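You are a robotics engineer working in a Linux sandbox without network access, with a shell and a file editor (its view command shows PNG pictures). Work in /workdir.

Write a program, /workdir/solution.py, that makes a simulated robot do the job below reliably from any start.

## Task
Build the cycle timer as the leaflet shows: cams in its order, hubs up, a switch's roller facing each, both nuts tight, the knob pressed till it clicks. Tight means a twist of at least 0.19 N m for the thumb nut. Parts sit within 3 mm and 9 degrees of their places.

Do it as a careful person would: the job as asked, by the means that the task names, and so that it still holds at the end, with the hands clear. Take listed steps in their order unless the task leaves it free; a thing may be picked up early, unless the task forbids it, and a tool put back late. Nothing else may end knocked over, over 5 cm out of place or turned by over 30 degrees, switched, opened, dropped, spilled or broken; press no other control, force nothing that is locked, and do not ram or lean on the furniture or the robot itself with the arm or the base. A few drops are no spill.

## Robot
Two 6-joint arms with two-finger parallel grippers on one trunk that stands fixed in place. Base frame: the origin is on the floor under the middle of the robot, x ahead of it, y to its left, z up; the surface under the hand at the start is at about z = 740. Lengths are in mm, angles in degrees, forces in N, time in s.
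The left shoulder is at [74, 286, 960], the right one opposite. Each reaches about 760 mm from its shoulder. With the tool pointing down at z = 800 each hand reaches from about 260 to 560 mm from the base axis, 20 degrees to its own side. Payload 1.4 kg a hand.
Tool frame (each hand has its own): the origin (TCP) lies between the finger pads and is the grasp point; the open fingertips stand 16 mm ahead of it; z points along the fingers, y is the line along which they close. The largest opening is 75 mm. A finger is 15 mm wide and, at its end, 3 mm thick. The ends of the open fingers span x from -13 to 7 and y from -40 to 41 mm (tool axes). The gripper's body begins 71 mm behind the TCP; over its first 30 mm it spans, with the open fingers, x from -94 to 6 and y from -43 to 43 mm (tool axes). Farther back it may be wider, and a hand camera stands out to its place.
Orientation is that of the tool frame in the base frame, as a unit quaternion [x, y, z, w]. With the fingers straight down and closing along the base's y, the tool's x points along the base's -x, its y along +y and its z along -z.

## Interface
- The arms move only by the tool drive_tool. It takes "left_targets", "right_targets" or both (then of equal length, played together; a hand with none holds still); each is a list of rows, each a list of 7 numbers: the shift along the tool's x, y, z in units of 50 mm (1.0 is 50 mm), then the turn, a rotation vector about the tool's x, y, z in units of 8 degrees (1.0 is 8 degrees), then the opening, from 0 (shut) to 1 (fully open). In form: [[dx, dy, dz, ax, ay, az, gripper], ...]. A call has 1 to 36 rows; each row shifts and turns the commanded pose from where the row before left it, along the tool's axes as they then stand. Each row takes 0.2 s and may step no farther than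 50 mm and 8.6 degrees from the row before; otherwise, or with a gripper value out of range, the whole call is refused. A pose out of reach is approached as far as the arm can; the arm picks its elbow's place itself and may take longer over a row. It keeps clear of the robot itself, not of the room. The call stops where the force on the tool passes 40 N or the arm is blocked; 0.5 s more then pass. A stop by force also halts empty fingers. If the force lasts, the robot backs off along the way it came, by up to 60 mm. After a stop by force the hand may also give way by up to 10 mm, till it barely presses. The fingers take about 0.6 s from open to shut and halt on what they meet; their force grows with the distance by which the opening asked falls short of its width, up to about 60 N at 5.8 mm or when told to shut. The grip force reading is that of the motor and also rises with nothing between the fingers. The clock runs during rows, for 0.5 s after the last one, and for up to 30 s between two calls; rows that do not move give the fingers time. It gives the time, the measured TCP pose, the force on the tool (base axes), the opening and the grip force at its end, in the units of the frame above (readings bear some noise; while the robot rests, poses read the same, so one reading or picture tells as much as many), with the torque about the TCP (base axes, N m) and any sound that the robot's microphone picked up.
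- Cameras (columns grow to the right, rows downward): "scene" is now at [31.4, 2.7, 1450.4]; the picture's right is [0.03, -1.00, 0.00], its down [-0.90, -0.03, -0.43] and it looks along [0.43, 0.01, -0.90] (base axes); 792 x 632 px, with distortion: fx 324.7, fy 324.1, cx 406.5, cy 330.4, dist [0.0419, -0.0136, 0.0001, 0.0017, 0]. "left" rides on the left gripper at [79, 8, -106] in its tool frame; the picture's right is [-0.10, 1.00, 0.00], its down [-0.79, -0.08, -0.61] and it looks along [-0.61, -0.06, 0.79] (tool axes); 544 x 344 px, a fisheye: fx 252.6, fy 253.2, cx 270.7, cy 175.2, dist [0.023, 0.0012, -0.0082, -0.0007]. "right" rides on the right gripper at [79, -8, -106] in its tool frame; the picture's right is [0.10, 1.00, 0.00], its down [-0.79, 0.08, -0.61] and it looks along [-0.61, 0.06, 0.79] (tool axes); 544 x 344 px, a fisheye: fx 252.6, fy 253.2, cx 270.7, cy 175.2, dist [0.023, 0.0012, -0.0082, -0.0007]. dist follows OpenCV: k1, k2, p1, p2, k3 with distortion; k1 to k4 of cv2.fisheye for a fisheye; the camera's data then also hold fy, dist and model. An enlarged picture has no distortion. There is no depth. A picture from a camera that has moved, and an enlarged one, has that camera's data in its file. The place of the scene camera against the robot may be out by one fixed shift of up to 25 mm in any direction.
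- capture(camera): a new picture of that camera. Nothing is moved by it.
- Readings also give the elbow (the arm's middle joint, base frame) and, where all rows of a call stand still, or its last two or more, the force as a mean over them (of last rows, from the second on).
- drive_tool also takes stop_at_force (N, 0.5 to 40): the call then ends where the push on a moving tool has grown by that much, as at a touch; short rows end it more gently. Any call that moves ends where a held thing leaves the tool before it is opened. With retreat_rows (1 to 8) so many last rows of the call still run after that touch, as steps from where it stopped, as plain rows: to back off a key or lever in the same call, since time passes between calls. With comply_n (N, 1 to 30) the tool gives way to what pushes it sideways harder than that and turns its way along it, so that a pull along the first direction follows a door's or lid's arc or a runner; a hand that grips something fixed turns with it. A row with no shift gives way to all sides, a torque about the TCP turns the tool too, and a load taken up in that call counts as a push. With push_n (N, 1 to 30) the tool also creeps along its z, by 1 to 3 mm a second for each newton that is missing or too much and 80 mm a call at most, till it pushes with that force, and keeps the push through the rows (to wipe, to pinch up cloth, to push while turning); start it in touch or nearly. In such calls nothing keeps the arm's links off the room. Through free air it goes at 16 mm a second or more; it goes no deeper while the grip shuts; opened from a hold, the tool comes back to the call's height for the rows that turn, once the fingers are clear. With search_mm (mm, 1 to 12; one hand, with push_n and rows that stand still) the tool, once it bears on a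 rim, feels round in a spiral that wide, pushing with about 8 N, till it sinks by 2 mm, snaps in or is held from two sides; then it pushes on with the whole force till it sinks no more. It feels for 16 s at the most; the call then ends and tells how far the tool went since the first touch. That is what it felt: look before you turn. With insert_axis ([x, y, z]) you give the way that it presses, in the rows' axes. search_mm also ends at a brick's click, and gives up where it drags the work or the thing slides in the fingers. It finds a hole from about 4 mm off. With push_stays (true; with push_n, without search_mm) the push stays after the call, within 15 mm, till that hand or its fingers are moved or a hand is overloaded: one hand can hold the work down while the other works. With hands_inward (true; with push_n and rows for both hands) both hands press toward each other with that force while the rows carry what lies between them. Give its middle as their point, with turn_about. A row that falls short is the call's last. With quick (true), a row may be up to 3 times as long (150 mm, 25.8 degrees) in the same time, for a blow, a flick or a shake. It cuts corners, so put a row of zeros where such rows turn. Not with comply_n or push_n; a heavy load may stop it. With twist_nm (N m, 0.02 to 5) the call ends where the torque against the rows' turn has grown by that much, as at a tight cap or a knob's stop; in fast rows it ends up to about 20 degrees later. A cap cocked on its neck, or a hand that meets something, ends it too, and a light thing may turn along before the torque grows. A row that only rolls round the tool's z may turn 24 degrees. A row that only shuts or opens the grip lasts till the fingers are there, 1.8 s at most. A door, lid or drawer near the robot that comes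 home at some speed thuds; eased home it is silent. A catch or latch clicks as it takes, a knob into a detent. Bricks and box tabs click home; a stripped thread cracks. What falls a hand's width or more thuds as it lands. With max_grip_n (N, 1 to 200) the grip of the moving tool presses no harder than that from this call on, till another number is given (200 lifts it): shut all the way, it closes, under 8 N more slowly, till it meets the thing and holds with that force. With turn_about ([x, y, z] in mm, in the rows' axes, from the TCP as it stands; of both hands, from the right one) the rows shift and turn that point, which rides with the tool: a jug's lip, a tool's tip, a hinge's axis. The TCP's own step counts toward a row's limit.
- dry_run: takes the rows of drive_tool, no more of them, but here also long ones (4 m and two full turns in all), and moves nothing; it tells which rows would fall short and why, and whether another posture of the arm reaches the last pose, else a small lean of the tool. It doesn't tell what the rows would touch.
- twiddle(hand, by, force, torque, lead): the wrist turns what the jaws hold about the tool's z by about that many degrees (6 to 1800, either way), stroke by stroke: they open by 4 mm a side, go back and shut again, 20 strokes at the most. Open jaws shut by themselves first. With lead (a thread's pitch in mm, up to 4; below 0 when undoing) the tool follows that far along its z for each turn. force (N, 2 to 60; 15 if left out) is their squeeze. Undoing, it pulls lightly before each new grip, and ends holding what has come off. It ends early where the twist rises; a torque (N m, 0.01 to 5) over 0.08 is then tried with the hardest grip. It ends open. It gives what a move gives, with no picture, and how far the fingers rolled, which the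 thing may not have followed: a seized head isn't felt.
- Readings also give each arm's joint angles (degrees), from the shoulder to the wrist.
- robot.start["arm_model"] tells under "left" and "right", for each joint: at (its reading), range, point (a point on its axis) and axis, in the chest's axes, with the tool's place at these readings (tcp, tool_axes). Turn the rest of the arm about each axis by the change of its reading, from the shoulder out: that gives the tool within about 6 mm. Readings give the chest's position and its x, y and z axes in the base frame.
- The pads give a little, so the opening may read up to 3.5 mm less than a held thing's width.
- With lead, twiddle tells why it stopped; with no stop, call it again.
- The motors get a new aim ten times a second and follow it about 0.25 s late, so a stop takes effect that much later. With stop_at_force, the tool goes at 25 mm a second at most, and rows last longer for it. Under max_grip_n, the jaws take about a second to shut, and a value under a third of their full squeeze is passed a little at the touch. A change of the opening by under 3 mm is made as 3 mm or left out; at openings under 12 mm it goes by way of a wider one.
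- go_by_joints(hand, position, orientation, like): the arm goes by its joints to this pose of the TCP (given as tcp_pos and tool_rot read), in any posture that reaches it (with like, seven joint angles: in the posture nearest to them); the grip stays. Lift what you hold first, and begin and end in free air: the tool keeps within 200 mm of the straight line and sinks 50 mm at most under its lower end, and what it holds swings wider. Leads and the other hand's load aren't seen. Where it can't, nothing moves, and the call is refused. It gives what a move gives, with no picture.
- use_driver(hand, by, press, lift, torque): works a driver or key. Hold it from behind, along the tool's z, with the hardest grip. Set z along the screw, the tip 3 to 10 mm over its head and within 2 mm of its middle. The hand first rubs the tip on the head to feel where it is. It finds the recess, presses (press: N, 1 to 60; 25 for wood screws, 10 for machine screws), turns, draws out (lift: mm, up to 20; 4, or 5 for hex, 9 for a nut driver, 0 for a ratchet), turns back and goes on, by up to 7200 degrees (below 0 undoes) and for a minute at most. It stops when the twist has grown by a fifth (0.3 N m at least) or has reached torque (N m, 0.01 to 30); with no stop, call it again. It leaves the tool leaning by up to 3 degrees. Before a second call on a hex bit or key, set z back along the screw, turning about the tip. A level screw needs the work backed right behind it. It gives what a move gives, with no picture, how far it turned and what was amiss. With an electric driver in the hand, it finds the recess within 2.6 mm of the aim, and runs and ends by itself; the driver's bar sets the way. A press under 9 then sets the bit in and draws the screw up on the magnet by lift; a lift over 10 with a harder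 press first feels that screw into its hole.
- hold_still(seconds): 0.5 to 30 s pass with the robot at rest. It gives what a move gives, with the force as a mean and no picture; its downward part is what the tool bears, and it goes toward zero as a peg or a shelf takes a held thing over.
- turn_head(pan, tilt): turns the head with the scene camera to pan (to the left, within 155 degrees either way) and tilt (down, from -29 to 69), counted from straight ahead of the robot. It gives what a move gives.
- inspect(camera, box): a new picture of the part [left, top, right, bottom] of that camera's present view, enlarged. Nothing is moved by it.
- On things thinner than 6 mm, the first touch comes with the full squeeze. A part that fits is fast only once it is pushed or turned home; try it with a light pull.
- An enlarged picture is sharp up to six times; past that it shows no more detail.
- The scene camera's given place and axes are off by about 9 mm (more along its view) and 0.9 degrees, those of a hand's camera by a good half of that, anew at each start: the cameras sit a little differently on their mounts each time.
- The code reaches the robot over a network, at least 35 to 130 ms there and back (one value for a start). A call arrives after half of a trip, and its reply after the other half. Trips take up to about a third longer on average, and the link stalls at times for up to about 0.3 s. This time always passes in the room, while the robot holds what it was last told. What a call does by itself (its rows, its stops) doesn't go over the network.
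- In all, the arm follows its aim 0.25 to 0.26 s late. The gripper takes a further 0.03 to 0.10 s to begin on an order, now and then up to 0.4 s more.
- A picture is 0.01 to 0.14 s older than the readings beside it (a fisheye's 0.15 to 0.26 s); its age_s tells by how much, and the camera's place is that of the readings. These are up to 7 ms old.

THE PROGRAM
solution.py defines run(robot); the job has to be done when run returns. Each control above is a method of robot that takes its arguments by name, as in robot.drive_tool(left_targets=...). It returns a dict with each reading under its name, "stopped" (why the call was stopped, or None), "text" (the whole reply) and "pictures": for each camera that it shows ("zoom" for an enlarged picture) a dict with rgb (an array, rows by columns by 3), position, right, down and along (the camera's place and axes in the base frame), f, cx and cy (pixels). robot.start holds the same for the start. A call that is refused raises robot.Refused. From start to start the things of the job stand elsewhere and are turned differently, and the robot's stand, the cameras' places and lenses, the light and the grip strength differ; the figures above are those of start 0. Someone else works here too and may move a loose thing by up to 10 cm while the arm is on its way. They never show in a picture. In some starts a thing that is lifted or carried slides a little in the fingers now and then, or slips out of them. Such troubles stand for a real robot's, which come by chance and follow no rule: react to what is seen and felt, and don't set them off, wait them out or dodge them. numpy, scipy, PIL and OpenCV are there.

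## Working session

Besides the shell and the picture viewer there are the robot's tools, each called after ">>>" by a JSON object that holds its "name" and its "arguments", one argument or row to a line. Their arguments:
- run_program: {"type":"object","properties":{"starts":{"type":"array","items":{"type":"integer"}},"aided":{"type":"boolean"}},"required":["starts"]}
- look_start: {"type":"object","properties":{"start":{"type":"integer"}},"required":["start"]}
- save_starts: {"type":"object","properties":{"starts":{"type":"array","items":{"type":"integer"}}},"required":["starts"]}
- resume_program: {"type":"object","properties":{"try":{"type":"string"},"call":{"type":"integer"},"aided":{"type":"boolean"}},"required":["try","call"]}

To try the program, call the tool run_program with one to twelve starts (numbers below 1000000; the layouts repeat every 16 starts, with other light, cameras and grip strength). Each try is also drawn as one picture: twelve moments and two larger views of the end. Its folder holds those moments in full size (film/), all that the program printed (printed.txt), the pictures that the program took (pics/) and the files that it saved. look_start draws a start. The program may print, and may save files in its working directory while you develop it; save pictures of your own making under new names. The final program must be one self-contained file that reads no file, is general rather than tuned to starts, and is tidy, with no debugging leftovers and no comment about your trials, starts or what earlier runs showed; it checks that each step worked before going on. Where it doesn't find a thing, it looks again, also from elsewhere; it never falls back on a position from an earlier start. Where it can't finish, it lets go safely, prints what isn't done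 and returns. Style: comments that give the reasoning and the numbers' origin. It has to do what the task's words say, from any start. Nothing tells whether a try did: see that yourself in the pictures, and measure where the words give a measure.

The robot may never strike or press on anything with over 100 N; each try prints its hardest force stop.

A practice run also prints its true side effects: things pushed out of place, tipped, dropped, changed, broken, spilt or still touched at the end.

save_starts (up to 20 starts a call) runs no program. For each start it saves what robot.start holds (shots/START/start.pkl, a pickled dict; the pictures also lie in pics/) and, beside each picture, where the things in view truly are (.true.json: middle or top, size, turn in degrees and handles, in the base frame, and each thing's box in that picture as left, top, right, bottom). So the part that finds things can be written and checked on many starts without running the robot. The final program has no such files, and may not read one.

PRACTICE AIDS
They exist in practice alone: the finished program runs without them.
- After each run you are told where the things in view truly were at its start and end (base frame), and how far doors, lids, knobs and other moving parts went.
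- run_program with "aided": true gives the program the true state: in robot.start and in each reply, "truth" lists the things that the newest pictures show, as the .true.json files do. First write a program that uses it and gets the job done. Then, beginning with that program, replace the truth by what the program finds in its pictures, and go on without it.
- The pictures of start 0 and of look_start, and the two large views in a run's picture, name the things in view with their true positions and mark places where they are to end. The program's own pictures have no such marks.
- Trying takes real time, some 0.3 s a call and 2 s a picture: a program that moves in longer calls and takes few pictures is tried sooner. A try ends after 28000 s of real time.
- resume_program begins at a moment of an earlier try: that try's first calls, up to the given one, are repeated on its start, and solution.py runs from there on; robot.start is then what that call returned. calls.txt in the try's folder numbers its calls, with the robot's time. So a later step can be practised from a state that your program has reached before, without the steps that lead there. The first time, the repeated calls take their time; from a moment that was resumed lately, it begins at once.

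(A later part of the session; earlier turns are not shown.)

```bash
cd /workdir; cat src/p6_arm.py src/p7_eyes.py
```

```text
# ---------------------------------------------------------------------------- the arms

class Link:
    """The robot, with its newest readings."""

    def __init__(self, robot):
        self.robot, self.readings = robot, robot.start
        self.readings = dbg_start(robot)  # DEV

    def call(self, control, **arguments):
        reply = getattr(self.robot, control)(**arguments)
        dbg_call(control, arguments, reply)  # DEV
        if 'left_tcp_pos' in reply:
            self.readings = reply
        return reply


def route(world, side, start, goal, points):
    """Waypoints for the joints. The way keeps a wide berth, which narrows only toward ends
    that are themselves near something."""
    obstacles = world.obstacles()

    def room(T):
        return min(obstacles.clearance(T, points), apply(T, points)[:, 2].min() - world.table)

    def rows(a, b):
        return max(norm(forward(side, a)[:3, 3] - forward(side, b)[:3, 3]) / 45, abs(a - b).max() / 8)

    def ways_out(q):
        T = world.tool(side, q)
        inward = (arm_base(side) - T[:3, 3])[:2]
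        steps = ((40, 0), (90, 0), (140, 0), (200, 0), (50, 50), (120, 70), (190, 140), (40, -50), (150, -70))
        raised = world.joints(side, np.array([shift(*back * inward / norm(inward), up) @ T
                                              for up, back in steps]))
        return [q, *raised[joint_margin(raised) > 1]]

    @lru_cache(maxsize=None)
    def shortfall(a, b):
        worst = 0.
        for q in np.linspace(stops[a], stops[b], 2 + int(3 * rows(stops[a], stops[b]))):
            T = world.tool(side, q)
            berth = min(25., *(had - 2 + .25 * norm(T[:3, 3] - at) for had, at in ends))
            worst = max(worst, berth - room(T))
        return worst
    ends = [(room(T), T[:3, 3]) for T in (world.tool(side, q) for q in (start, goal))]
    outs, ins = ways_out(start), ways_out(goal)
    stops = outs + ins
    ways = [(0, i, len(outs) + j, len(outs)) for i in range(len(outs)) for j in range(len(ins))]
    ways.sort(key=lambda way: sum(rows(stops[a], stops[b]) for a, b in zip(way, way[1:])))
    for allowed in (0., 6., 14.):
        for way in ways:
            if all(shortfall(way[k], way[k + 1]) <= allowed for k in (0, 2, 1)):
                dbg('route', way, allowed)  # DEV
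                return [stops[k] for k in dict.fromkeys(way)]
    raise Trouble(f'the {side} arm has no free way')


class Arm:
    """Moves one arm by its joints, whose friction decides where it ends up."""
    # How far each joint trails its aim, in degrees.
    LAG = np.array([.35, .9, .5, .45, .45, .4])
    # A dying shake leaves each joint near the middle of its friction band, and the tool
    # within a millimetre. Shoulder and elbow swing against each other to keep the height.
    SHAKE = np.outer([1.5, -1.2, 1, -.8, .65, -.5, .35, -.2, 0, 0], [.8, 1.2, -1, 1, -.9, .9])
    GRIP = 30.

    def __init__(self, link, world, side):
        self.link, self.world, self.side = link, world, side
        self.lens = link.readings['pictures'][side]
        self.given_mount = inv(self.reading) @ View(self.lens, side).given_pose
        world.mounts[side] = self.given_mount
        self.aim, self.aim_is_sure = self.q, False
        self.droop = np.array([0, 0, .2, 0, 0, 0])      # where the joints settle, less their aims
        self.opening = 75.
        self.load, self.held = None, None       # the thing in the fingers, and its pose there
        self.parked = self.calibrated = False
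        self.looks = 0

    def read(self, name):
        return self.link.readings[f'{self.side}_{name}']

    @property
    def reading(self):
        return pose(Rotation.from_quat(self.read('tool_rot')).as_matrix(), self.read('tcp_pos'))

    def joints_at(self, reading):
        """The pose is read more finely than the joints, but fails at a stretched elbow."""
        q = inverse(self.side, reading)
        return q if np.isfinite(q).all() else np.array(self.read('joint angles')[:6], float)

    @property
    def q(self):
        return self.joints_at(self.reading)

    @property
    def tool(self):
        return self.world.tool(self.side, self.q)

    def joints_for(self, T):
        q = self.world.joints(self.side, T)
        if np.min(joint_margin(q)) < -1.5:
            raise Trouble(f'a pose is out of the {self.side} arm\'s reach')
        return q

    def points(self):
        """The hand and its load."""
        hand = hand_points(int(self.read('width') if self.load else self.opening))
        return np.vstack([hand, apply(self.held, part_points(self.load.kind))]) if self.load else hand

    def rows_to(self, q):
        """Rows that take the aim straight to q in joint space, each within the row's limits."""
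        for count in range(1, 200):
            path = [forward(self.side, at) for at in np.linspace(self.aim, q, count + 1)]
            steps = np.array([untwist(inv(a) @ b) for a, b in zip(path, path[1:])])
            if norm(steps[:, :3], axis=1).max() < 48 and norm(steps[:, 3:], axis=1).max() < 8.3:
                break
        self.aim = np.array(q, float)
        return [[*step, self.opening / 75] for step in (steps / (50, 50, 50, 8, 8, 8)).tolist()]

    def drive(self, aims, may_stop=False, **options):
        """Plays the joints' aims; tells whether all of them were played."""
        rows = [row for q in aims for row in self.rows_to(q)]
        for first in range(0, len(rows), 36):
            reply = self.link.call('drive_tool', **{f'{self.side}_targets': rows[first:first + 36]}, **options)
            if reply['stopped']:
                self.aim, self.aim_is_sure = self.q, False
                if may_stop and not self.has_lost_load():
                    return False
                raise Trouble(f'the {self.side} arm was stopped: {reply["stopped"]}')
        return True

    def has_lost_load(self):
        return self.load is not None and self.read('width') < 10       # the thinnest part is 18

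    def confirm_aim(self):
        """Rows only add to the aim, which is not told; a move by joints sets it outright."""
        if not self.aim_is_sure:
            self.aim = self.q
            T = forward(self.side, self.aim)
            self.link.call('go_by_joints', hand=self.side, position=T[:3, 3].tolist(),
                           orientation=Rotation.from_matrix(T[:3, :3]).as_quat().tolist())
            self.aim_is_sure = True

    def lead(self, q, motion):
        """The aim that brings the joints to q when they move that way."""
        return q - self.droop + self.LAG * np.tanh(motion / .25)

    def travel(self, q):
        self.confirm_aim()
        stops = route(self.world, self.side, self.q, q, self.points())
        self.parked = False
        self.drive(stops[1:-1] + [self.lead(q, q - stops[-2])] * 2)

    def glide(self, goal, step=15., **options):
        """Straight to the true pose goal. The first row is short, for the joints to break away."""
        start = self.tool
        move = untwist(inv(start) @ goal)
        count = int(max(norm(move[:3]) / step, norm(move[3:]) / 5)) + 1
        shares = np.r_[0, .25, 1:count + 1] / count
        path = self.joints_for(np.array([start @ twist(share * move) for share in shares]))
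        aims = self.lead(path[1:], np.diff(path, axis=0) / np.diff(shares)[:, None])
        return self.drive([*aims, aims[-1]], **options)

    def settle(self, q):
        self.drive(q - self.droop + self.SHAKE)
        self.droop += .35 * np.clip(self.q - q, -.5, .5)

    def shoulder_turn(self, q, drop):
        """The turn of the shoulder alone that lowers the tool by so much."""
        reach = norm((forward(self.side, q)[:3, 3] - arm_base(self.side))[:2]) - 20
        return np.array([0, deg(drop / reach), 0, 0, 0, 0])

    def poise(self, goal, above):
        """Settles where a stroke of the shoulder leads to the goal."""
        q = self.joints_for(goal)
        self.settle(q - self.shoulder_turn(q, above))

    def stroke(self, drop):
        """Goes down from a settled pose. Friction holds the other joints exactly where they
        are, which no move of them all could match."""
        turn = self.shoulder_turn(self.q, drop)
        aims = np.tile(self.aim, (5, 1))
        aims[:, 1] = self.lead(self.q + np.outer([.25, .5, .75, 1, 1], turn), 10 * turn)[:, 1]
        return self.drive(aims, may_stop=True)

    def wiggle(self, goal, radius, turn=0.):
        """Circles about a goal that is blocked, in a widening spiral, to let a hole find its
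        pin. The shoulder keeps leaning on it."""
        phases = np.arange(0, 1081, 45)
        sizes = np.linspace(.3, 1, len(phases))
        path = self.joints_for(np.array([goal] + [
            shift(*goal[:3, 3] + size * radius * rz(phase)[0]) @ pose(rz(size * turn * np.sin(rad(.7 * phase)))
                                                                      @ goal[:3, :3])
            for phase, size in zip(phases, sizes)] + [goal]))
        motion = 8 * np.diff(path, axis=0)
        motion[:, 1] = 1
        return self.drive(self.lead(path[1:], motion), may_stop=True)

    def set_opening(self, opening):
        self.opening = opening
        self.drive([self.aim] * 2, max_grip_n=self.GRIP)

    def look(self, points):
        """An enlarged picture of the points. Boxes under 90 pixels would show no more."""
        uv = to_pixels(self.lens, apply(inv(self.tool @ self.world.mounts[self.side]), points))
        size = np.array(self.lens['rgb'].shape[1::-1])
        low, high = np.clip(uv.min(0) - 6, 0, size), np.clip(uv.max(0) + 6, 0, size)
        half = np.minimum(max(45, (high - low).max() / 2), size / 2)
        centre = np.clip((low + high) / 2, half, size - half)
        reply = self.link.call('inspect', camera=self.side,
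                               box=np.r_[centre - half, centre + half].astype(int).tolist())
        view = View(reply['pictures']['zoom'], self.side, width=self.read('width'))
        view.q = self.joints_at(view.given_pose @ inv(self.given_mount))
        return view

    def park(self):
        """Folded away to its own side, out of the other arm's way and the head camera's."""
        if not self.parked:
            q = np.array([95. * SIDE[self.side], -10, 100, 80, 0, 0])
            if self.world.frame.mapped:
                self.travel(q)
            else:       # at the start the hands are above everything
                self.drive([q, q])
            self.parked = True

    def find_mount(self):
        """The camera sits some millimetres off its given place; the fingers show where."""
        shape = fingers_shape(round(self.read('width'), 1))
        view = self.look(apply(self.tool, shape.points[shape.points[:, 2] > -25]))
        fits = [fit_shape(shape, inv(self.given_mount) @ shift(*offset), view, (), (8, 8, 8, .3, .3, .3), 5.)
                for offset in product((0, -8, 8), repeat=3)]
        fit = max(fits, key=lambda fit: fit.score)
        dbg_fit('fingers', view, shape, fit, (), untwist(inv(self.given_mount) @ inv(fit.T)))  # DEV
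        if fit.score > .5:
            self.world.mounts[self.side] = inv(fit.T)
        return fit.score > .5


# ---------------------------------------------------------------------------- finding things

def corners_of(thing, grow=0.):
    """Points that span the thing in a picture, in its own axes."""
    kind = thing.kind
    rim = kind.outline * (1 + grow / norm(kind.outline, axis=1)[:, None])
    top = rim * (.85, .1) if kind.name == 'frame' else rim
    return np.vstack([level(rim, 0), level(top, kind.height)])


class Eyes:
    """Keeps the map true with the head's and the hands' cameras."""
    # Patches of the table for the head camera; together they span what the arms can reach.
    PATCHES, PATCH_HALF = [(x, y) for x in (310, 630) for y in (-285, 85, 455)], 210.

    def __init__(self, link, world, arms):
        self.link, self.world, self.arms = link, world, arms

    def ready(self, side):
        """The arm, with the other one out of its way and its readings' errors known."""
        arm = self.arms[side]
        for other in self.arms.values():
            if other is not arm:
                other.park()
        if not arm.calibrated:
            arm.calibrated = True
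            self.calibrate(arm)
        return arm

    # The head camera.

    def head_picture(self, points=None):
        """The whole view, or an enlarged one of the points."""
        if points is None:
            self.wide = View(self.link.call('capture', camera='scene')['pictures']['scene'], 'scene')
            return self.wide
        uv = self.wide.pixels(apply(inv(self.world.camera(self.wide)), points))
        size = self.wide.rgb.shape[1::-1]
        box = np.r_[np.clip(uv.min(0), 0, size), np.clip(uv.max(0), 0, size)].astype(int).tolist()
        return View(self.link.call('inspect', camera='scene', box=box)['pictures']['zoom'], 'scene')

    def read_leaflet(self):
        """Maps the leaflet and gives the cams' names from the bottom up."""
        world, shape = self.world, leaflet_shape()
        for glance in (None, (12, 52), (-12, 52), (0, 64)):
            if glance:
                self.link.call('turn_head', pan=glance[0], tilt=glance[1])
            wide = self.head_picture()
            fit = spot_leaflet(wide, world.camera(wide), world.table)
            if fit.score < .55:
                continue
            board = world.camera(wide) @ fit.T
            view = self.head_picture(apply(board, level(rect(-240, 240, -10, 330), 0)))
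            fit = fit_shape(shape, inv(world.camera(view)) @ board, view, (), (5, 5, 8, 1, 1, 1), 4.)
            dbg_fit('leaflet', view, shape, fit)  # DEV
            order = read_cam_order(view, fit.T)
            if order:
                world.put(world.leaflet, world.camera(view) @ fit.T)
                world.learn(view, world.leaflet, fit)
                return order
        raise Trouble('the leaflet could not be read')

    def missing(self):
        loads = [arm.load for arm in self.arms.values()]
        return [thing for thing in self.world.things
                if not thing.mapped and thing.seat is None and thing not in loads]

    def is_taken(self, point):
        """Whether the map already has something there."""
        for thing in self.world.things:
            if thing.mapped:
                x, y, _ = apply(inv(self.world.place(thing)), point)
                if (abs(thing.kind.outline).max(0) + 4 > (abs(x), abs(y))).all():
                    return True
        return False

    def spot(self, view, centre, half, screens=()):
        """What a view of a patch shows of the missing kinds, as (merit, view, kind, fit)."""
        world, camera = self.world, self.world.camera(view)
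        leaflet = inv(camera) @ world.place(world.leaflet)
        found = spot_parts(view, inv(camera) @ shift(*centre, world.table), half,
                           list(dict.fromkeys(thing.kind for thing in self.missing())), screens,
                           lambda T: behind_leaflet(T[:3, 3], leaflet) or self.is_taken((camera @ T)[:3, 3]))
        return [(merit, view, kind, fit) for merit, kind, fit in found]

    def enter(self, found, least):
        """Maps the missing things at their best sightings."""
        world = self.world
        for merit, view, kind, fit in sorted(found, key=lambda sighting: -sighting[0]):
            T = world.camera(view) @ fit.T
            thing = next((thing for thing in self.missing() if thing.kind is kind), None)
            if thing and merit > least and not self.is_taken(T[:3, 3]):
                dbg_fit('spot ' + kind.name, view, kind.shape, fit, (), merit, T[:3, 3], yaw_of(T))  # DEV
                world.put(thing, T)
                if not world.learn(view, thing, fit):
                    thing.mapped = False
                    continue
                thing.turn_is_sure, thing.last_seen = not kind.disc, None
                world.found_at.append(world.place(thing)[:2, 3])
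                if kind.rest and thing is not world.frame and not world.sticks:
                    world.sticks = [world.place(thing) @ shift(x, 0, -kind.rest) for x in (-36, 36)]

    def survey(self):
        """Looks for the missing things with the head camera."""
        for arm in self.arms.values():
            arm.park()
        self.head_picture()
        found = []
        for x, y in self.PATCHES:
            view = self.head_picture(level(rect(x - 190, x + 200, y - 215, y + 215), self.world.table))
            found += self.spot(view, (x, y), self.PATCH_HALF)
        # A sighting at the rim of its picture is a poor one; the frame gets a picture of its own.
        frames = [sighting for sighting in found if sighting[2].name == 'frame']
        if frames:
            _, view, kind, fit = max(frames, key=lambda sighting: sighting[0])
            T = self.world.camera(view) @ fit.T
            view = self.head_picture(apply(T, corners_of(self.world.frame, 50)))
            fit = recognise(kind, inv(self.world.camera(view)) @ T, view, 15, 180.)
            self.enter([(fit.score, view, kind, fit)], .4)
        self.enter(found, .42)
        dbg('survey: missing', [thing.name for thing in self.missing()])  # DEV

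    # The hands' cameras.

    def viewpoint(self, side, point, distance, roll=0., without=None):
        """Joints for a look at the point from about that far, with the last joint near roll."""
        world, options = self.world, []
        for yaw, pitch, lean, slant, farther in product(range(-180, 180, 15), (-20, 0, 15, 30), (-20, 0, 20),
                                                        (12, 25), (0, 60, 130)):
            R = pointing_down(yaw, pitch, lean)
            ray = R @ ry(-slant)[:, 2]
            eye = point - (distance + farther) * ray
            options.append((.1 * deg(np.arccos(-ray[2])) + .04 * farther + .05 * np.hypot(pitch, lean),
                            eye, pose(R, eye - R @ world.mounts[side][:3, 3])))
        costs, eyes, tools = map(np.array, zip(*options))
        qs = world.joints(side, tools)
        costs = costs + reach_cost(world, side, tools, 0) + .06 * np.nan_to_num(abs(qs[:, 5] - roll))
        obstacles, screens = world.obstacles(), world.obstacles(without=without)
        for k in np.argsort(costs)[:np.isfinite(costs).sum()]:
            sight = np.linspace(eyes[k], point, 20)[:-2]
            if (tools[k][2, 3] > world.table + 80 and obstacles.clearance(tools[k], hand_points(75)) >= 30
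                    and (without is world.frame or screens.distances(sight).min() > 4)):
                return qs[k]
        return None

    def screens(self, view, thing=None):
        """What may hide the thing: the fingers, their load and the things about it."""
        world, arm = self.world, self.arms[view.camera]
        back, hand = inv(world.camera(view)), inv(world.mounts[arm.side])
        screens = [(fingers_shape(round(view.width)), hand, 1.5)]
        if arm.load and thing is not arm.load:
            screens.append((arm.load.kind.shape, hand @ arm.held, 1.5))
        if thing and thing is not arm.load:
            here = world.place(thing)[:3, 3]
            screens += [(other.kind.shape, back @ world.place(other), 1.) for other in world.things
                        if other is not thing and (other.mapped or other.seat is not None)
                        and norm(world.place(other)[:3, 3] - here) < 130 + other.kind.radius]
        return screens

    def measure(self, arm, thing, view=None):
        """Where the arm sees a mapped thing, or None if it is not there. The pose is in the
        terms of this arm's model here and now, so it holds more finely than the map."""
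        world, kind = self.world, thing.kind
        view = view or arm.look(apply(world.place(thing), corners_of(thing, 14 if arm.looks > 2 else 45)))
        expected, spread = world.expect(view, thing)
        screens = self.screens(view, thing)
        leeway = np.r_[5, 5, 2 * spread[2] + 1, 2 * spread[3:5] + .3, 6]
        turn = np.clip(3 * spread[5], 6, 180) if thing.turn_is_sure else 180.
        for radius, turn in ((np.clip(3 * spread[:2].max(), 6, 50), turn), (25 + kind.radius / 2, 180.)):
            fit = recognise(kind, expected, view, radius, turn, screens, leeway)
            misfit = colour_misfit(kind, fit.T, view) if thing is not world.frame else 0.
            dbg_fit('measure ' + thing.name, view, kind.shape, fit, screens, 'misfit', misfit, 'spread', spread)  # DEV
            if fit.score < kind.least_score or misfit > 2.:
                continue
            if not (thing.turn_is_sure and world.learn(view, thing, fit)):
                world.put(thing, world.camera(view) @ fit.T)
                if not world.learn(view, thing, fit):
                    continue
            thing.turn_is_sure = True
            arm.looks += 1
            return world.camera(view) @ fit.T
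        return None

    def measure_load(self, arm, view=None):
        """Finds how the part lies in the fingers now."""
        kind, mount = arm.load.kind, self.world.mounts[arm.side]
        if arm.has_lost_load():
            raise Trouble(f'the {kind.name} slipped out of the fingers')
        view = view or arm.look(apply(arm.tool @ arm.held, corners_of(arm.load, 10)))
        expected, screens, leeway = inv(mount) @ arm.held, self.screens(view, arm.load), (3, 3, 2, 3, 3, 4)
        fit = fit_shape(kind.shape, expected, view, screens, leeway, 1.5)
        if kind.disc or fit.score < .7:
            fit = max(fit, recognise(kind, expected, view, 8., 16., screens, leeway), key=lambda f: f.score)
        dbg_fit('load ' + kind.name, view, kind.shape, fit, screens, untwist(inv(expected) @ fit.T))  # DEV
        if fit.score < kind.least_score:
            raise Trouble(f'the {kind.name} is not seen in the fingers')
        arm.held = mount @ fit.T

    def calibrate(self, arm):
        """Looks at the frame and at parts with the wrist turned three ways, which tells the
        joints' offsets apart."""
        world = self.world
        near = sorted((thing for thing in world.things if thing.mapped and thing is not world.frame
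                       and thing.kind.repeats and not thing.kind.disc),
                      key=lambda thing: abs(norm((world.place(thing)[:3, 3] - arm_base(arm.side))[:2]) - 400))
        mounted = False
        for thing, distance, roll in zip([world.frame, world.frame] + near, (340, 300, 260, 230), (0, 70, -70, 0)):
            q = self.viewpoint(arm.side, world.place(thing)[:3, 3], distance, roll, thing)
            if q is not None:
                arm.travel(q)
                mounted = mounted or arm.find_mount()
                self.measure(arm, thing)
        if not mounted or arm.looks < 2:
            arm.calibrated = False
            raise Trouble(f'the {arm.side} hand\'s camera did not find its bearings')

    def scan(self, centre, sides=tuple(SIDE)):
        """Looks for the missing things on one patch, with the nearer hand that can."""
        point = np.r_[centre, self.world.table]
        for side in sorted(sides, key=lambda side: norm((point - arm_base(side))[:2])):
            if self.viewpoint(side, point, 320) is not None:
                arm = self.ready(side)
                q = self.viewpoint(side, point, 320)
                if q is not None:
                    arm.opening = 75.
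                    arm.travel(q)
                    view = arm.look(point + level(arc(150, count=12), 0))
                    self.enter(self.spot(view, centre, 130., self.screens(view)), .42)
                    return

    def search(self, wanted):
        """Scans the table by hand till wanted() holds. The strip under the robot's platform
        comes first, since the head cannot see it."""
        found_at = np.array(self.world.found_at)
        patches = [(x, y) for x in (220, 400, 580) for y in np.arange(490, -420, -170)
                   if norm(found_at - (x, y), axis=1).min() < 190]
        for patch in patches:
            if wanted():
                return
            self.scan(patch)

    def find(self, thing):
        """Maps a missing thing: where it was, then from the head, then by hand all over."""
        def found():
            return thing.mapped
        if thing.last_seen is not None:
            self.scan(thing.last_seen)
        if not found():
            self.survey()
        self.search(found)
        if not found():
            raise Trouble(f'the {thing.name} was not found')
```

```bash
cd /workdir; cat src/p8_job.py; cat dev/dbg.py; cat build.py
```

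```text
# ---------------------------------------------------------------------------- the job

class Builder:
    def __init__(self, robot):
        self.link, self.world = Link(robot), World()
        self.arms = {side: Arm(self.link, self.world, side) for side in SIDE}
        self.eyes = Eyes(self.link, self.world, self.arms)
        self.steps = None       # those of the leaflet that are still to do

    def prepare(self):
        for arm in self.arms.values():
            arm.park()
        cams = self.eyes.read_leaflet()
        self.eyes.survey()
        if not self.world.frame.mapped:
            raise Trouble('the frame was not found')
        self.eyes.search(lambda: not self.eyes.missing())
        self.steps = seats_in_order(cams)

    def build(self):
        if dbg_restore(self) is None:  # DEV
            self.prepare()  # DEV
        # FINAL self.prepare()
        while self.steps:
            dbg_checkpoint(self)  # DEV
            self.do_step(*self.steps[0])
            self.steps.pop(0)

    def do_step(self, name, seat):
        for attempts_left in range(5, -1, -1):
            try:
                return self.fit(self.fetch(name, seat), seat)
            except Trouble as trouble:
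                dbg('TROUBLE', trouble)  # DEV
                if not attempts_left:
                    raise
                self.recover()

    def recover(self):
        """Gets the hands empty and clear, to begin a step afresh."""
        for arm in self.arms.values():
            if not arm.parked:
                arm.set_opening(arm.opening)        # gives a slipping part time to fall
                if arm.has_lost_load():
                    arm.load.last_seen, arm.load = arm.tool[:2, 3], None
                    dbg_look(self, arm)  # DEV
                self.rise(arm)
                if arm.load:
                    self.put_down(arm, nearest_spot(self.world, arm))

    def rise(self, arm):
        """Straight up out of whatever the hand is in."""
        frame, tool = self.world.place(self.world.frame), arm.tool
        near_frame = norm((tool - frame)[:2, 3]) < 110
        height = frame[2, 3] + SHAFT_TOP + 35 if near_frame else self.world.table + HOVER + 12
        if tool[2, 3] < height - 5:
            arm.glide(shift(z=height - tool[2, 3]) @ tool)

    # Getting hold of a part.

    def fetch(self, name, seat):
        """Gets a part of that name into a hand that can fit it; gives the arm."""
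        for _ in range(12):
            loose = [thing for thing in self.world.named(name) if thing.seat is None]
            for thing in loose:
                if not thing.mapped and (thing.last_seen is not None or not any(t.mapped for t in loose)):
                    self.eyes.find(thing)
            legs = [(plan(self.world, thing, seat), thing) for thing in loose if thing.mapped]
            leg, thing = min(legs, key=lambda option: option[0][0] if option[0] else np.inf)
            if not leg:
                raise Trouble(f'the {name} is out of reach')
            _, side, grasp, spot = leg
            dbg('plan', name, side, 'cost %.1f' % leg[0], grasp.yaw, grasp.tilt, self.world.place(thing)[:2, 3], None if spot is None else spot[:2, 3])  # DEV
            was_calibrated = self.arms[side].calibrated
            arm = self.eyes.ready(side)
            seen = self.hover(arm, thing, grasp) if was_calibrated else None
            if seen is not None and self.pick(arm, thing, grasp, seen):
                if spot is None:
                    return arm
                self.put_down(arm, spot)
        raise Trouble(f'the {name} could not be picked up')

    def hover(self, arm, thing, grasp):
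        """Where the part is seen from over the grasp; None if the plan has to be made anew."""
        planned = self.world.place(thing)
        arm.opening = opening_for(grasp.width, PLAY_AT_PICK)
        arm.travel(arm.joints_for(shift(z=HOVER) @ planned @ grasp.T))
        seen = self.eyes.measure(arm, thing)
        if seen is None:
            thing.mapped, thing.last_seen = False, planned[:2, 3]
            return None
        turn = wrap(yaw_of(seen) - yaw_of(planned)) if thing.kind.repeats else 0.
        if norm((seen - planned)[:2, 3]) > 10 or abs(turn) > 7:
            return None
        return pose(rz(yaw_of(planned) + turn), seen[:3, 3])

    def pick(self, arm, thing, grasp, seen):
        """Grips and lifts the part; tells whether it came along."""
        goal = seen @ grasp.T
        arm.glide(shift(z=10) @ goal)
        arm.poise(goal, 6.)
        arm.stroke(8.5 if grasp.tips == 0 else 6.)      # a light touch finds the table's height
        held = inv(arm.tool) @ seen
        dbg('pick off', untwist(inv(goal) @ arm.tool))  # DEV
        arm.set_opening(0.)
        dbg('grip', arm.read('width'), grasp.width, arm.read('grasp_force'))  # DEV
        if not -5 < arm.read('width') - grasp.width < 3:
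            arm.set_opening(opening_for(grasp.width, PLAY_AT_PICK))
            arm.glide(shift(z=HOVER) @ goal)
            return False
        held[1, 3] = inv(grasp.T)[1, 3]     # the fingers have centred it
        arm.load, arm.held, thing.mapped = thing, held, False
        arm.glide(shift(z=HOVER) @ goal)
        self.eyes.measure_load(arm)
        return True

    def put_down(self, arm, spot):
        thing, width = arm.load, arm.read('width')
        goal = spot @ inv(arm.held)
        goal = shift(z=max(0, self.world.table - tips_of(goal, width))) @ goal
        arm.travel(arm.joints_for(shift(z=HOVER) @ goal))
        arm.glide(shift(z=-2.5) @ goal, step=8.)
        self.world.put(thing, arm.tool @ arm.held, (3, 3, 3))
        arm.load, thing.rest = None, 0.
        arm.set_opening(opening_for(width, PLAY_AT_PICK))
        arm.glide(shift(z=HOVER) @ goal)

    # Fitting it.

    def choose_turn(self, arm, seat):
        """The best of the part's right poses for the way it is held, and the height over
        that at which to let go."""
        world, options = self.world, []
        obstacles = world.obstacles()
        for turn in seat_turns(arm.load.kind):
            target = seat.pose @ pose(rz(turn))
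            tool = world.place(world.frame) @ target @ inv(arm.held)
            cost, short = seat_cost(obstacles, tool, arm.read('width'), seat.slides, SLACK)
            options.append((cost + reach_cost(world, arm.side, tool, seat.rise, SLACK), turn, short, target))
        cost, _, short, target = min(options)
        dbg('turn cost', cost, 'short', short)  # DEV
        if not np.isfinite(cost):
            raise Trouble(f'the {arm.load.name} is held so that it cannot be fitted')
        return target, short

    def sight(self, arm):
        """The frame and the held part in one picture, so that the readings' errors cancel."""
        frame = self.world.frame
        view = arm.look(np.vstack([apply(self.world.place(frame), corners_of(frame, 5)),
                                   apply(arm.tool @ arm.held, corners_of(arm.load, 5))]))
        self.eyes.measure_load(arm, view)
        seen = self.eyes.measure(arm, frame, view)
        if seen is None:
            raise Trouble('the frame is not where it was')
        return seen

    def fit(self, arm, seat):
        thing = arm.load
        target, short = self.choose_turn(arm, seat)
        frame = self.world.place(self.world.frame)

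        def at(height):
            """The tool's pose with the part that far over its seat."""
            return frame @ shift(z=height) @ target @ inv(arm.held)

        def part(q):
            """The part's pose in its seat's axes."""
            return inv(frame @ target) @ self.world.tool(arm.side, q) @ arm.held
        entry = seat.entry - seat.pose[2, 3]
        arm.travel(arm.joints_for(at(entry + 22)))
        frame = self.sight(arm)
        for attempt in range(4):
            arm.glide(at(entry + 9))
            for look in range(6):
                arm.poise(at(entry - 1.5), 8.)
                frame = self.sight(arm)
                ahead = part(arm.q + arm.shoulder_turn(arm.q, part(arm.q)[2, 3] - entry + 1.5))
                miss = norm((apply(ahead, seat.holes) - seat.holes)[:, :2], axis=1).max()
                dbg('miss %.2f' % miss, untwist(ahead), 'height %.1f' % (part(arm.q)[2, 3] - entry))  # DEV
                if miss < .8 + .15 * look:
                    break
            arm.stroke(part(arm.q)[2, 3] - entry + 9)
            dbg('engaged', untwist(part(arm.q)), 'depth %.1f' % (entry - part(arm.q)[2, 3]), arm.read('force'))  # DEV
            frame = self.sight(arm)  # DEV
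            dbg('CONTACT', thing.name, untwist(part(arm.q)), 'depth %.1f' % (entry - part(arm.q)[2, 3]), 'cam', (inv(frame @ target) @ arm.tool @ self.world.mounts[arm.side])[:2, 3])  # DEV
            if part(arm.q)[2, 3] > entry - 4:
                arm.wiggle(at(entry - 7), 3.)
                frame = self.sight(arm)
                dbg('WIGGLED', thing.name, untwist(part(arm.q)), 'depth %.1f' % (entry - part(arm.q)[2, 3]))  # DEV
            if part(arm.q)[2, 3] < entry - 4:
                break
        else:
            raise Trouble(f'the {thing.name} did not go on')
        arm.glide(at(short - 2), step=8., may_stop=True, stop_at_force=20)
        dbg('slid', untwist(part(arm.q)), arm.read('force'))  # DEV
        dbg_look(self, arm)  # DEV
        if part(arm.q)[2, 3] > short + 3:
            raise Trouble(f'the {thing.name} stuck on its way down')
        arm.load, thing.seat = None, target
        arm.set_opening(opening_for(arm.read('width'), PLAY_AT_SEAT))
        arm.glide(at(entry + 22))
        self.check_seat(arm, thing)

    def check_seat(self, arm, thing):
        frame = self.world.frame
        view = arm.look(apply(self.world.place(frame), corners_of(frame, 5)))
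        seen = self.eyes.measure(arm, frame, view)
        expected = inv(self.world.camera(view)) @ seen @ thing.seat
        screens = self.eyes.screens(view, thing)
        fit = fit_shape(thing.kind.shape, expected, view, screens, (.7, .7, 3, 1.5, 1.5, 4), 2.)
        dbg_fit('seat ' + thing.name, view, thing.kind.shape, fit, screens, untwist(inv(expected) @ fit.T))  # DEV


def run(robot):
    builder = Builder(robot)
    try:
        builder.build()
    except Trouble as trouble:
        print('Not done:', trouble)
    finally:  # DEV
        dbg_end(builder)  # DEV
# ---- development helpers
import os, pickle, time, traceback
np.set_printoptions(precision=2, suppress=True, linewidth=200)
DBG = SimpleNamespace(n=0, k=0, time=0., t0=time.time(), log=None, views=[], lines=[], resume=None, stop=None, looks=True)
def dbg(*a):
    if DBG.log is None: DBG.log = open('dbg.txt', 'w'); os.makedirs('ov', exist_ok=True)
    line = '%4d %6.1f ' % (DBG.n, DBG.time) + ' '.join('%.2f' % x if isinstance(x, float) else str(x) for x in a)
    DBG.log.write(line + '\n'); DBG.log.flush()
def dbg_call(control, arguments, reply):
    DBG.k += bool(reply.get('pictures')); DBG.n += 1; DBG.time = reply.get('time', DBG.time)
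    if reply.get('stopped'): dbg('STOPPED', control, reply['stopped'], '|', reply['text'][:300].replace('\n', ' '))
    for l in reply.get('text', '').split('\n'):
        if any(w in l for w in ('sound', 'short', 'heard', 'click', 'thud', 'crack')): dbg('TEXT', control, l[:300])
def dbg_fit(name, view, shape, fit, screens=(), *more):
    dbg('fit', name, 'score %.2f n %d' % (fit.score, fit.count), *more)
    im = view.rgb.copy()
    P = visible_edges(shape, fit.T, view, screens)[0]
    if len(P):
        for u, v in view.pixels(apply(fit.T, P)): cv2.circle(im, (int(u * 16), int(v * 16)), 10, (255, 0, 255), -1, cv2.LINE_AA, 4)
    cv2.imwrite('ov/%04d_%s.jpg' % (DBG.n, name.replace(' ', '_')), im[:, :, ::-1])
    DBG.views.append(dict(n=DBG.n, k=DBG.k, name=name, T=fit.T, score=fit.score, camera=view.camera, q=view.q, width=view.width, lens={k: v for k, v in view.lens.items() if k != 'rgb'}))
def dbg_look(b, arm):
    if DBG.looks:
        view = arm.look(apply(arm.tool, level(arc(55, count=8), 10)))
        cv2.imwrite('ov/%04d_look.jpg' % DBG.n, view.rgb[:, :, ::-1])
def dbg_checkpoint(b, label=''):
    w = b.world; things = [w.leaflet] + w.things
    dbg('==== STEP', 17 - len(b.steps), b.steps[0][0], label, 'real %.0f cpu %.0f' % (time.time() - DBG.t0, time.process_time()))
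    st = dict(n=DBG.n, w={k: v for k, v in vars(w).items() if k not in ('things', 'leaflet', 'frame')},
              things=[{k: v for k, v in vars(t).items() if k != 'kind'} for t in things],
              arms={s: {k: (things.index(v) if k == 'load' and v else v) for k, v in vars(a).items() if k not in ('link', 'world')} for s, a in b.arms.items()},
              cams=[n for n, _ in b.steps if n.endswith(' cam')], left=len(b.steps), readings={k: v for k, v in b.link.readings.items() if k not in ('pictures', 'truth')})
    pickle.dump(st, open('ck%02d%s.pkl' % (17 - len(b.steps), label), 'wb'))
    if DBG.stop is not None and 17 - len(b.steps) >= DBG.stop and not label: raise Trouble('dev stop')
def dbg_start(robot):
    if not DBG.resume: return robot.start
    st = pickle.load(open(DBG.resume, 'rb'))
    return {**st['readings'], 'pictures': {s: st['arms'][s]['lens'] for s in SIDE}}
def dbg_restore(b):
    if not DBG.resume: return None
    st = pickle.load(open(DBG.resume, 'rb')); w = b.world; things = [w.leaflet] + w.things; DBG.n = st['n']
    vars(w).update(st['w'])
    for t, d in zip(things, st['things']): vars(t).update(d)
    for s, d in st['arms'].items():
        vars(b.arms[s]).update(d)
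        if d['load']: b.arms[s].load = things[d['load']]
    b.steps = seats_in_order(['blue cam'] * (5 - len(st['cams'])) + st['cams'])[-st['left']:]
    return True
def dbg_end(b):
    dbg('END', 'steps left', len(b.steps or []), 'real %.0f cpu %.0f' % (time.time() - DBG.t0, time.process_time()), traceback.format_exc()[-1500:] if 'NoneType: None' not in traceback.format_exc() else '')
    w = b.world; dbg('state', w.x[:11], w.x[11:22], w.x[22:29])
    pickle.dump(DBG.views + [DBG.k], open('views.pkl', 'wb'))
    print('steps left', len(b.steps or []), 'sim %.0f real %.0f cpu %.0f' % (DBG.time, time.time() - DBG.t0, time.process_time()))
"""build.py [final] [stop=N] [resume=path] [extra=file] [looks=0]"""
import sys, glob, re
opt = dict(a.split('=') if '=' in a else (a, 1) for a in sys.argv[1:])
text = ''.join(open(f).read() for f in sorted(glob.glob('/workdir/src/p*.py')))
if 'final' in opt:
    text = ''.join(l.replace('# FINAL ', '') for l in text.splitlines(True) if not l.rstrip().endswith('# DEV'))
    assert 'dbg' not in text
else:
    text += '\n\n' + open('/workdir/dev/dbg.py').read()
    if 'stop' in opt: text += 'DBG.stop = %s\n' % opt['stop']
    if 'looks' in opt: text += 'DBG.looks = %s\n' % opt['looks']
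    if 'resume' in opt:
        import pickle
        text += 'DBG.resume = %r\n' % ('/workdir/runs/' + opt['resume']); print('resume at call', pickle.load(open('/workdir/runs/' + opt['resume'], 'rb'))['n'])
    if 'extra' in opt: text += open('/workdir/dev/' + opt['extra']).read()
compile(text, 'solution.py', 'exec'); open('/workdir/solution.py', 'w').write(text); print(text.count('\n'), 'lines')
```

```bash
cd /workdir; cat src/p2_vision.py
```

```text
# ---------------------------------------------------------------------------- pictures

FAINT = .06     # a step in brightness, as a share of the brightness, that is still an edge


def to_pixels(lens, points):
    """Projects points given in the camera's axes, by OpenCV's lens models."""
    x, y, z = np.moveaxis(np.asarray(points, float), -1, 0)
    k = lens.get('dist')
    if lens.get('model') == 'fisheye':
        r = np.maximum(np.hypot(x, y), 1e-9)
        t = np.arctan2(r, z)
        s = t * (1 + k[0] * t ** 2 + k[1] * t ** 4 + k[2] * t ** 6 + k[3] * t ** 8) / r
        a, b = x * s, y * s
    else:
        z = np.maximum(z, 1e-3)
        a, b = x / z, y / z
        if lens.get('model'):
            r2 = np.minimum(a * a + b * b, 3.)
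            s = 1 + k[0] * r2 + k[1] * r2 ** 2 + k[4] * r2 ** 3
            a, b = (a * s + 2 * k[2] * a * b + k[3] * (r2 + 2 * a * a),
                    b * s + k[2] * (r2 + 2 * b * b) + 2 * k[3] * a * b)
    return np.stack([lens['cx'] + lens['f'] * a, lens['cy'] + lens.get('fy', lens['f']) * b], -1)


def sample(image, uv):
    uv = uv.astype(np.float32)
    return cv2.remap(image, uv[..., 0], uv[..., 1], cv2.INTER_LINEAR)


def edge_tensor(rgb, blur):
    """Colour gradients as (xx, xy, yy), relative to the light so that shade counts alike."""
    image = cv2.GaussianBlur(rgb.astype(np.float32), (0, 0), blur)
    light = cv2.GaussianBlur(image.max(2), (0, 0), 3 * blur) + 40
    gx, gy = cv2.Sobel(image, cv2.CV_32F, 1, 0), cv2.Sobel(image, cv2.CV_32F, 0, 1)
    gain = (float(np.hypot(blur, 1.)) * 2.5 / 8 / light) ** 2   # a sharp step reads its height
    return np.stack([(gx * gx).sum(2), (gx * gy).sum(2), (gy * gy).sum(2)], 2) * gain[..., None]


def edge_field(rgb, valid, spread=1.):
    """Edges as unit vectors of twice their angle: clutter then averages out."""
    J = edge_tensor(rgb, 1.)
    strength = J[..., 0] + J[..., 2] + (1.5 * FAINT) ** 2
    field = np.stack([J[..., 0] - J[..., 2], 2 * J[..., 1]], 2) * (valid / strength)[..., None]
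    return cv2.GaussianBlur(field.astype(np.float32), (0, 0), spread)


class View:
    """A picture, with the camera that took it and the readings of that moment."""

    def __init__(self, picture, camera, q=None, width=None):
        self.lens, self.rgb, self.f = picture, picture['rgb'], picture['f']
        self.camera, self.q, self.width = camera, q, width
        axes = np.stack([picture['right'], picture['down'], picture['along']], 1)
        self.given_pose = pose(nearest_rotation(axes), picture['position'])
        self.tensors = {}

    def pixels(self, points):
        return to_pixels(self.lens, points)

    def inside(self, uv, margin=3):
        size = np.array(self.rgb.shape[1::-1])
        return ((uv > margin) & (uv < size - 1 - margin)).all(-1)

    def colours(self, points):
        uv = self.pixels(points)
        return sample(self.rgb, uv[None])[0][self.inside(uv, 0)].astype(float)

    def from_above(self, T, z, half, scale):
        """The plane at height z over T, as a square map with scale pixels to the mm."""
        steps = np.arange(-int(half * scale), int(half * scale) + 1) / scale
        x, y = np.meshgrid(steps, steps)
        uv = self.pixels(apply(T, np.stack([x, y, np.full_like(x, z)], -1)))
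        shrink = self.f / norm(T[:3, 3]) / scale
        rgb = cv2.GaussianBlur(self.rgb, (0, 0), .4 * shrink) if shrink > 1.3 else self.rgb
        return sample(rgb, uv), self.inside(uv, 3 + 2 * shrink)

    def nearest_edges(self, uv, normal, sigma):
        """Along each normal, the offset and strength of the likeliest edge."""
        blur = 1. if sigma < 3.5 else 2.
        if blur not in self.tensors:
            self.tensors[blur] = edge_tensor(self.rgb, blur)
        step = blur / 2
        count = int(np.ceil(2.5 * sigma / step)) + 1
        offsets = np.arange(-count, count + 1) * step
        J = sample(self.tensors[blur], uv[:, None] + offsets[:, None] * normal[:, None])
        nx, ny = normal[:, :1], normal[:, 1:]
        power = np.maximum(J[..., 0] * nx * nx + 2 * J[..., 1] * nx * ny + J[..., 2] * ny * ny, 1e-12)
        g = np.sqrt(power)
        aligned = (power / (J[..., 0] + J[..., 2] + 1e-9)) ** 3
        merit = (power / (power + FAINT ** 2) * aligned * g ** .25)[:, 1:-1]
        merit = merit * ((g[:, 1:-1] >= g[:, :-2]) & (g[:, 1:-1] > g[:, 2:]))
        best = np.argmax(merit * np.exp(-.5 * (offsets[1:-1] / sigma) ** 2), 1)
        row = np.arange(len(uv))
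        a, b, c = g[row, best], g[row, best + 1], g[row, best + 2]
        summit = np.clip(.5 * (a - c) / np.minimum(a - 2 * b + c, -1e-9), -1, 1)
        return offsets[best + 1] + step * summit, merit[row, best]


# ---------------------------------------------------------------------------- edge models

def arc(radius, start=0., end=360., count=None, at=(0., 0.)):
    angles = rad(np.linspace(start, end, count or max(3, round((end - start) / 8)),
                             endpoint=end - start < 360))
    return radius * np.stack([np.cos(angles), np.sin(angles)], 1) + at


def rect(x0, x1, y0, y1):
    return np.array([[x0, y0], [x1, y0], [x1, y1], [x0, y1]], float)


def level(xy, z):
    return np.c_[xy, np.full(len(xy), z)]


class Shape:
    """The edges that a thing shows, as weighted points, and the convex lumps that hide."""

    def __init__(self, top, gap=1.2):
        self.top, self.gap = top, gap       # top: the height of the face that shows best
        self.points, self.tangents, self.weights = np.zeros((0, 3)), np.zeros((0, 3)), np.zeros(0)
        self.lumps, self.limbs = [], []

    def edge(self, corners, closed=False, weight=1., gap=None):
        corners = np.asarray(corners, float)
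        if closed:
            corners = np.vstack([corners, corners[:1]])
        legs = np.diff(corners, axis=0)
        lengths = norm(legs, axis=1)
        run = np.r_[0, np.cumsum(lengths)]
        count = max(1, round(run[-1] / (gap or self.gap)))
        at = (np.arange(count) + .5) * run[-1] / count
        leg = np.searchsorted(run, at) - 1
        tangents = legs[leg] / lengths[leg, None]
        self.points = np.vstack([self.points, corners[leg] + tangents * (at - run[leg])[:, None]])
        self.tangents = np.vstack([self.tangents, tangents])
        self.weights = np.r_[self.weights, np.full(count, weight)]

    def circle(self, radius, z, at=(0., 0.), weight=1., gap=None):
        self.edge(level(arc(radius, at=at), z), True, weight, gap or min(self.gap, radius / 2))

    def lump(self, corners):
        planes = np.unique(ConvexHull(corners).equations.round(5), axis=0).astype(np.float32)
        centre = np.mean(corners, axis=0)
        self.lumps.append((planes, centre, norm(corners - centre, axis=1).max()))

    def prism(self, xy, z0, z1):
        self.lump(np.vstack([level(xy, z0), level(xy, z1)]))

    def block(self, xy, z0, z1, foot=.6):
        self.edge(level(xy, z1), True)
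        if foot:
            self.edge(level(xy, z0), True, foot)
            for corner in xy:
                self.edge([[*corner, z0], [*corner, z1]], weight=foot)
        self.prism(xy, z0, z1)

    def limb(self, radius, z0, z1, at=(0., 0.), start=0., end=360.):
        """The outline of a round side, whose place depends on where the eye is."""
        count = max(1, round((z1 - z0) / self.gap))
        self.limbs.append((at, radius, z0 + (np.arange(count) + .5) * (z1 - z0) / count, start, end))

    def rod(self, radius, z0, z1, at=(0., 0.), top=1., foot=.5):
        for z, weight in ((z1, top), (z0, foot)):
            if weight:
                self.circle(radius, z, at, weight)
        self.limb(radius, z0, z1, at)
        self.prism(arc(radius, count=24 if radius > 8 else 10, at=at), z0, z1)

    def hides(self, points, eye, grow=-.12):
        """Which of the points have a lump between them and the eye."""
        hidden = np.zeros(len(points), bool)
        rays = eye - points
        rays /= norm(rays, axis=1)[:, None]
        for planes, centre, radius in self.lumps:
            aside = centre - points
            miss = (aside ** 2).sum(1) - np.maximum((aside * rays).sum(1), 0) ** 2
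            near = np.flatnonzero((miss < (radius + 2 * abs(grow)) ** 2) & ~hidden)
            a = points[near].astype(np.float32) @ planes[:, :3].T + (planes[:, 3] - grow)
            b = (planes[:, :3] @ eye + planes[:, 3] - grow).astype(np.float32)
            t = a / (a - b + 1e-9)
            enter = np.where(a > 0, np.where(b < 0, t, 2), 0).max(1)
            hidden[near] = enter < np.where((a <= 0) & (b > 0), t, 1).min(1)
        return hidden

    def seen_from(self, eye, thin=1):
        """Points, tangents and weights of the edges that the shape itself leaves in view."""
        points, tangents, weights = [self.points], [self.tangents], [self.weights]
        for at, radius, z, start, end in self.limbs:
            dx, dy = eye[:2] - at
            if np.hypot(dx, dy) < 1.5 * radius:
                continue
            for side in (1, -1):
                angle = np.arctan2(dy, dx) + side * np.arccos(radius / np.hypot(dx, dy))
                if (deg(angle) - start) % 360 <= end - start:
                    xy = radius * np.array([np.cos(angle), np.sin(angle)]) + at
                    points.append(np.c_[np.tile(xy, (len(z), 1)), z])
                    tangents.append(np.tile([0, 0, 1.], (len(z), 1)))
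                    weights.append(np.ones(len(z)))
        edges = [np.concatenate(a)[::thin] for a in (points, tangents, weights)]
        shown = ~self.hides(edges[0], eye)
        return [a[shown] for a in edges]

    def stencil(self, eye, yaw, scale):
        """The edge field of the turned shape in a map of the plane of its top."""
        points, tangents, weights = self.seen_from(rz(-yaw) @ eye)
        points, tangents = points @ rz(yaw).T, tangents @ rz(yaw).T

        def drop(p):
            return (eye + (p - eye) * ((self.top - eye[2]) / (p[:, 2:] - eye[2])))[:, :2]
        xy = drop(points)
        along = (drop(points + .1 * tangents) - xy) / .1
        weights = weights * np.minimum(norm(along, axis=1), 1)
        angle = 2 * np.arctan2(along[:, 0], -along[:, 1])
        half = int(np.ceil(abs(xy).max() * scale))
        column, row = (np.round(xy * scale).astype(int) + half).T
        stencil = np.zeros((2 * half + 1, 2 * half + 1, 2), np.float32)
        np.add.at(stencil, (row, column),
                  np.stack([np.cos(angle), np.sin(angle)], 1) * (weights / weights.sum())[:, None])
        return stencil


def visible_edges(shape, T, view, screens=()):
    """The edges of the shape at T (in the camera's axes) that the picture should show.
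    A screen is (shape, pose, margin) of something that may stand in front."""
    edges = shape.seen_from(inv(T)[:3, 3])
    placed = apply(T, edges[0])
    shown = (placed[:, 2] > 10) & view.inside(view.pixels(placed))
    for screen, at, margin in screens:
        back = inv(at)
        shown[shown] = ~screen.hides(apply(back, placed[shown]), back[:3, 3], margin)
    return [a[shown] for a in edges]


def edge_normals(view, T, points, tangents):
    """Pixels and normals of the edges, and how little each is foreshortened (0 to 1)."""
    placed = apply(T, points)
    uv = view.pixels(placed)
    along = view.pixels(placed + .1 * tangents @ T[:3, :3].T) - uv
    length = norm(along, axis=1) + 1e-9
    normal = np.stack([along[:, 1], -along[:, 0]], 1) / length[:, None]
    return uv, normal, np.clip(length * placed[:, 2] / view.f / .1, 0, 1)


def fit_shape(shape, T, view, screens=(), leeway=(10, 10, 10, 3, 3, 10), reach=2.):
    """Pulls the shape from T onto the edges within reach (mm). The leeway is how far it is
    likely to be from T, in its own axes. The score is the share of its edges found."""
    prior, start = np.diag(1 / np.square(leeway)), T
    sigma, sigmas = reach * view.f / norm(T[:3, 3]) / 2, [1.2, 1., 1.]
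    while sigma > 1.2:
        sigmas.insert(-3, sigma)
        sigma *= .7
    for turn, sigma in enumerate(sigmas):
        if turn % 3 == 0:
            points, tangents, weights = visible_edges(shape, T, view, screens)
        if len(points) < 20:
            return SimpleNamespace(T=start, score=0., count=0, info=np.zeros((6, 6)))
        uv, normal, facing = edge_normals(view, T, points, tangents)
        offset, strength = view.nearest_edges(uv, normal, sigma)
        J = np.stack([((view.pixels(apply(T @ twist(d), points)) - uv) * normal).sum(1) / .01
                      for d in .01 * np.eye(6)], 1)
        home, step = untwist(inv(T) @ start), np.zeros(6)
        for _ in range(5):      # reweighted, so that stray edges lose their say
            w = weights * facing * strength / (1 + ((offset - J @ step) / (.6 * sigma)) ** 2) ** 2
            w /= 4 * sigma ** 2
            info = J.T @ (J * w[:, None])
            step = np.linalg.solve(info + prior, J.T @ (w * offset) + prior @ home)
        T = T @ twist(step)
    found = np.minimum(strength / .5, 1) * np.exp(-.5 * ((offset - J @ step) / .9) ** 2)
    return SimpleNamespace(T=T, info=info, count=len(points),
                           score=np.average(found, weights=weights * facing + 1e-9))


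def best_places(shape, T, view, radius, yaws, scale=1.5, count=3, apart=4.):
    """Tries the shape at all shifts up to radius and all the yaws from T; gives the best
    few as (score, pose), no two of them nearer than apart and turned alike."""
    eye = inv(T)[:3, 3]
    stencils = [shape.stencil(eye, yaw, scale) for yaw in yaws]
    reach, rim = int(radius * scale), max(map(len, stencils)) // 2
    field = edge_field(*view.from_above(T, shape.top, (reach + rim + .5) / scale, scale))
    peaks = []
    for yaw, stencil in zip(yaws, stencils):
        cut = slice(rim - len(stencil) // 2, len(field) - rim + len(stencil) // 2)
        scores = cv2.matchTemplate(field[cut, cut], stencil, cv2.TM_CCORR)
        for _ in range(count if apart > 10 else 1):
            _, score, _, spot = cv2.minMaxLoc(scores)
            peaks.append((score, (spot[0] - reach) / scale, (spot[1] - reach) / scale, yaw))
            cv2.circle(scores, spot, int(apart * scale), -1, -1)
    kept = []
    for score, x, y, yaw in sorted(peaks, reverse=True):
        if len(kept) < count and all(np.hypot(x - k[1], y - k[2]) > apart or
                                     (apart <= 10 and abs(wrap(yaw - k[3])) > 15) for k in kept):
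            kept.append((score, x, y, yaw))
    return [(score, T @ pose(rz(yaw), (x, y, 0))) for score, x, y, yaw in kept]
```

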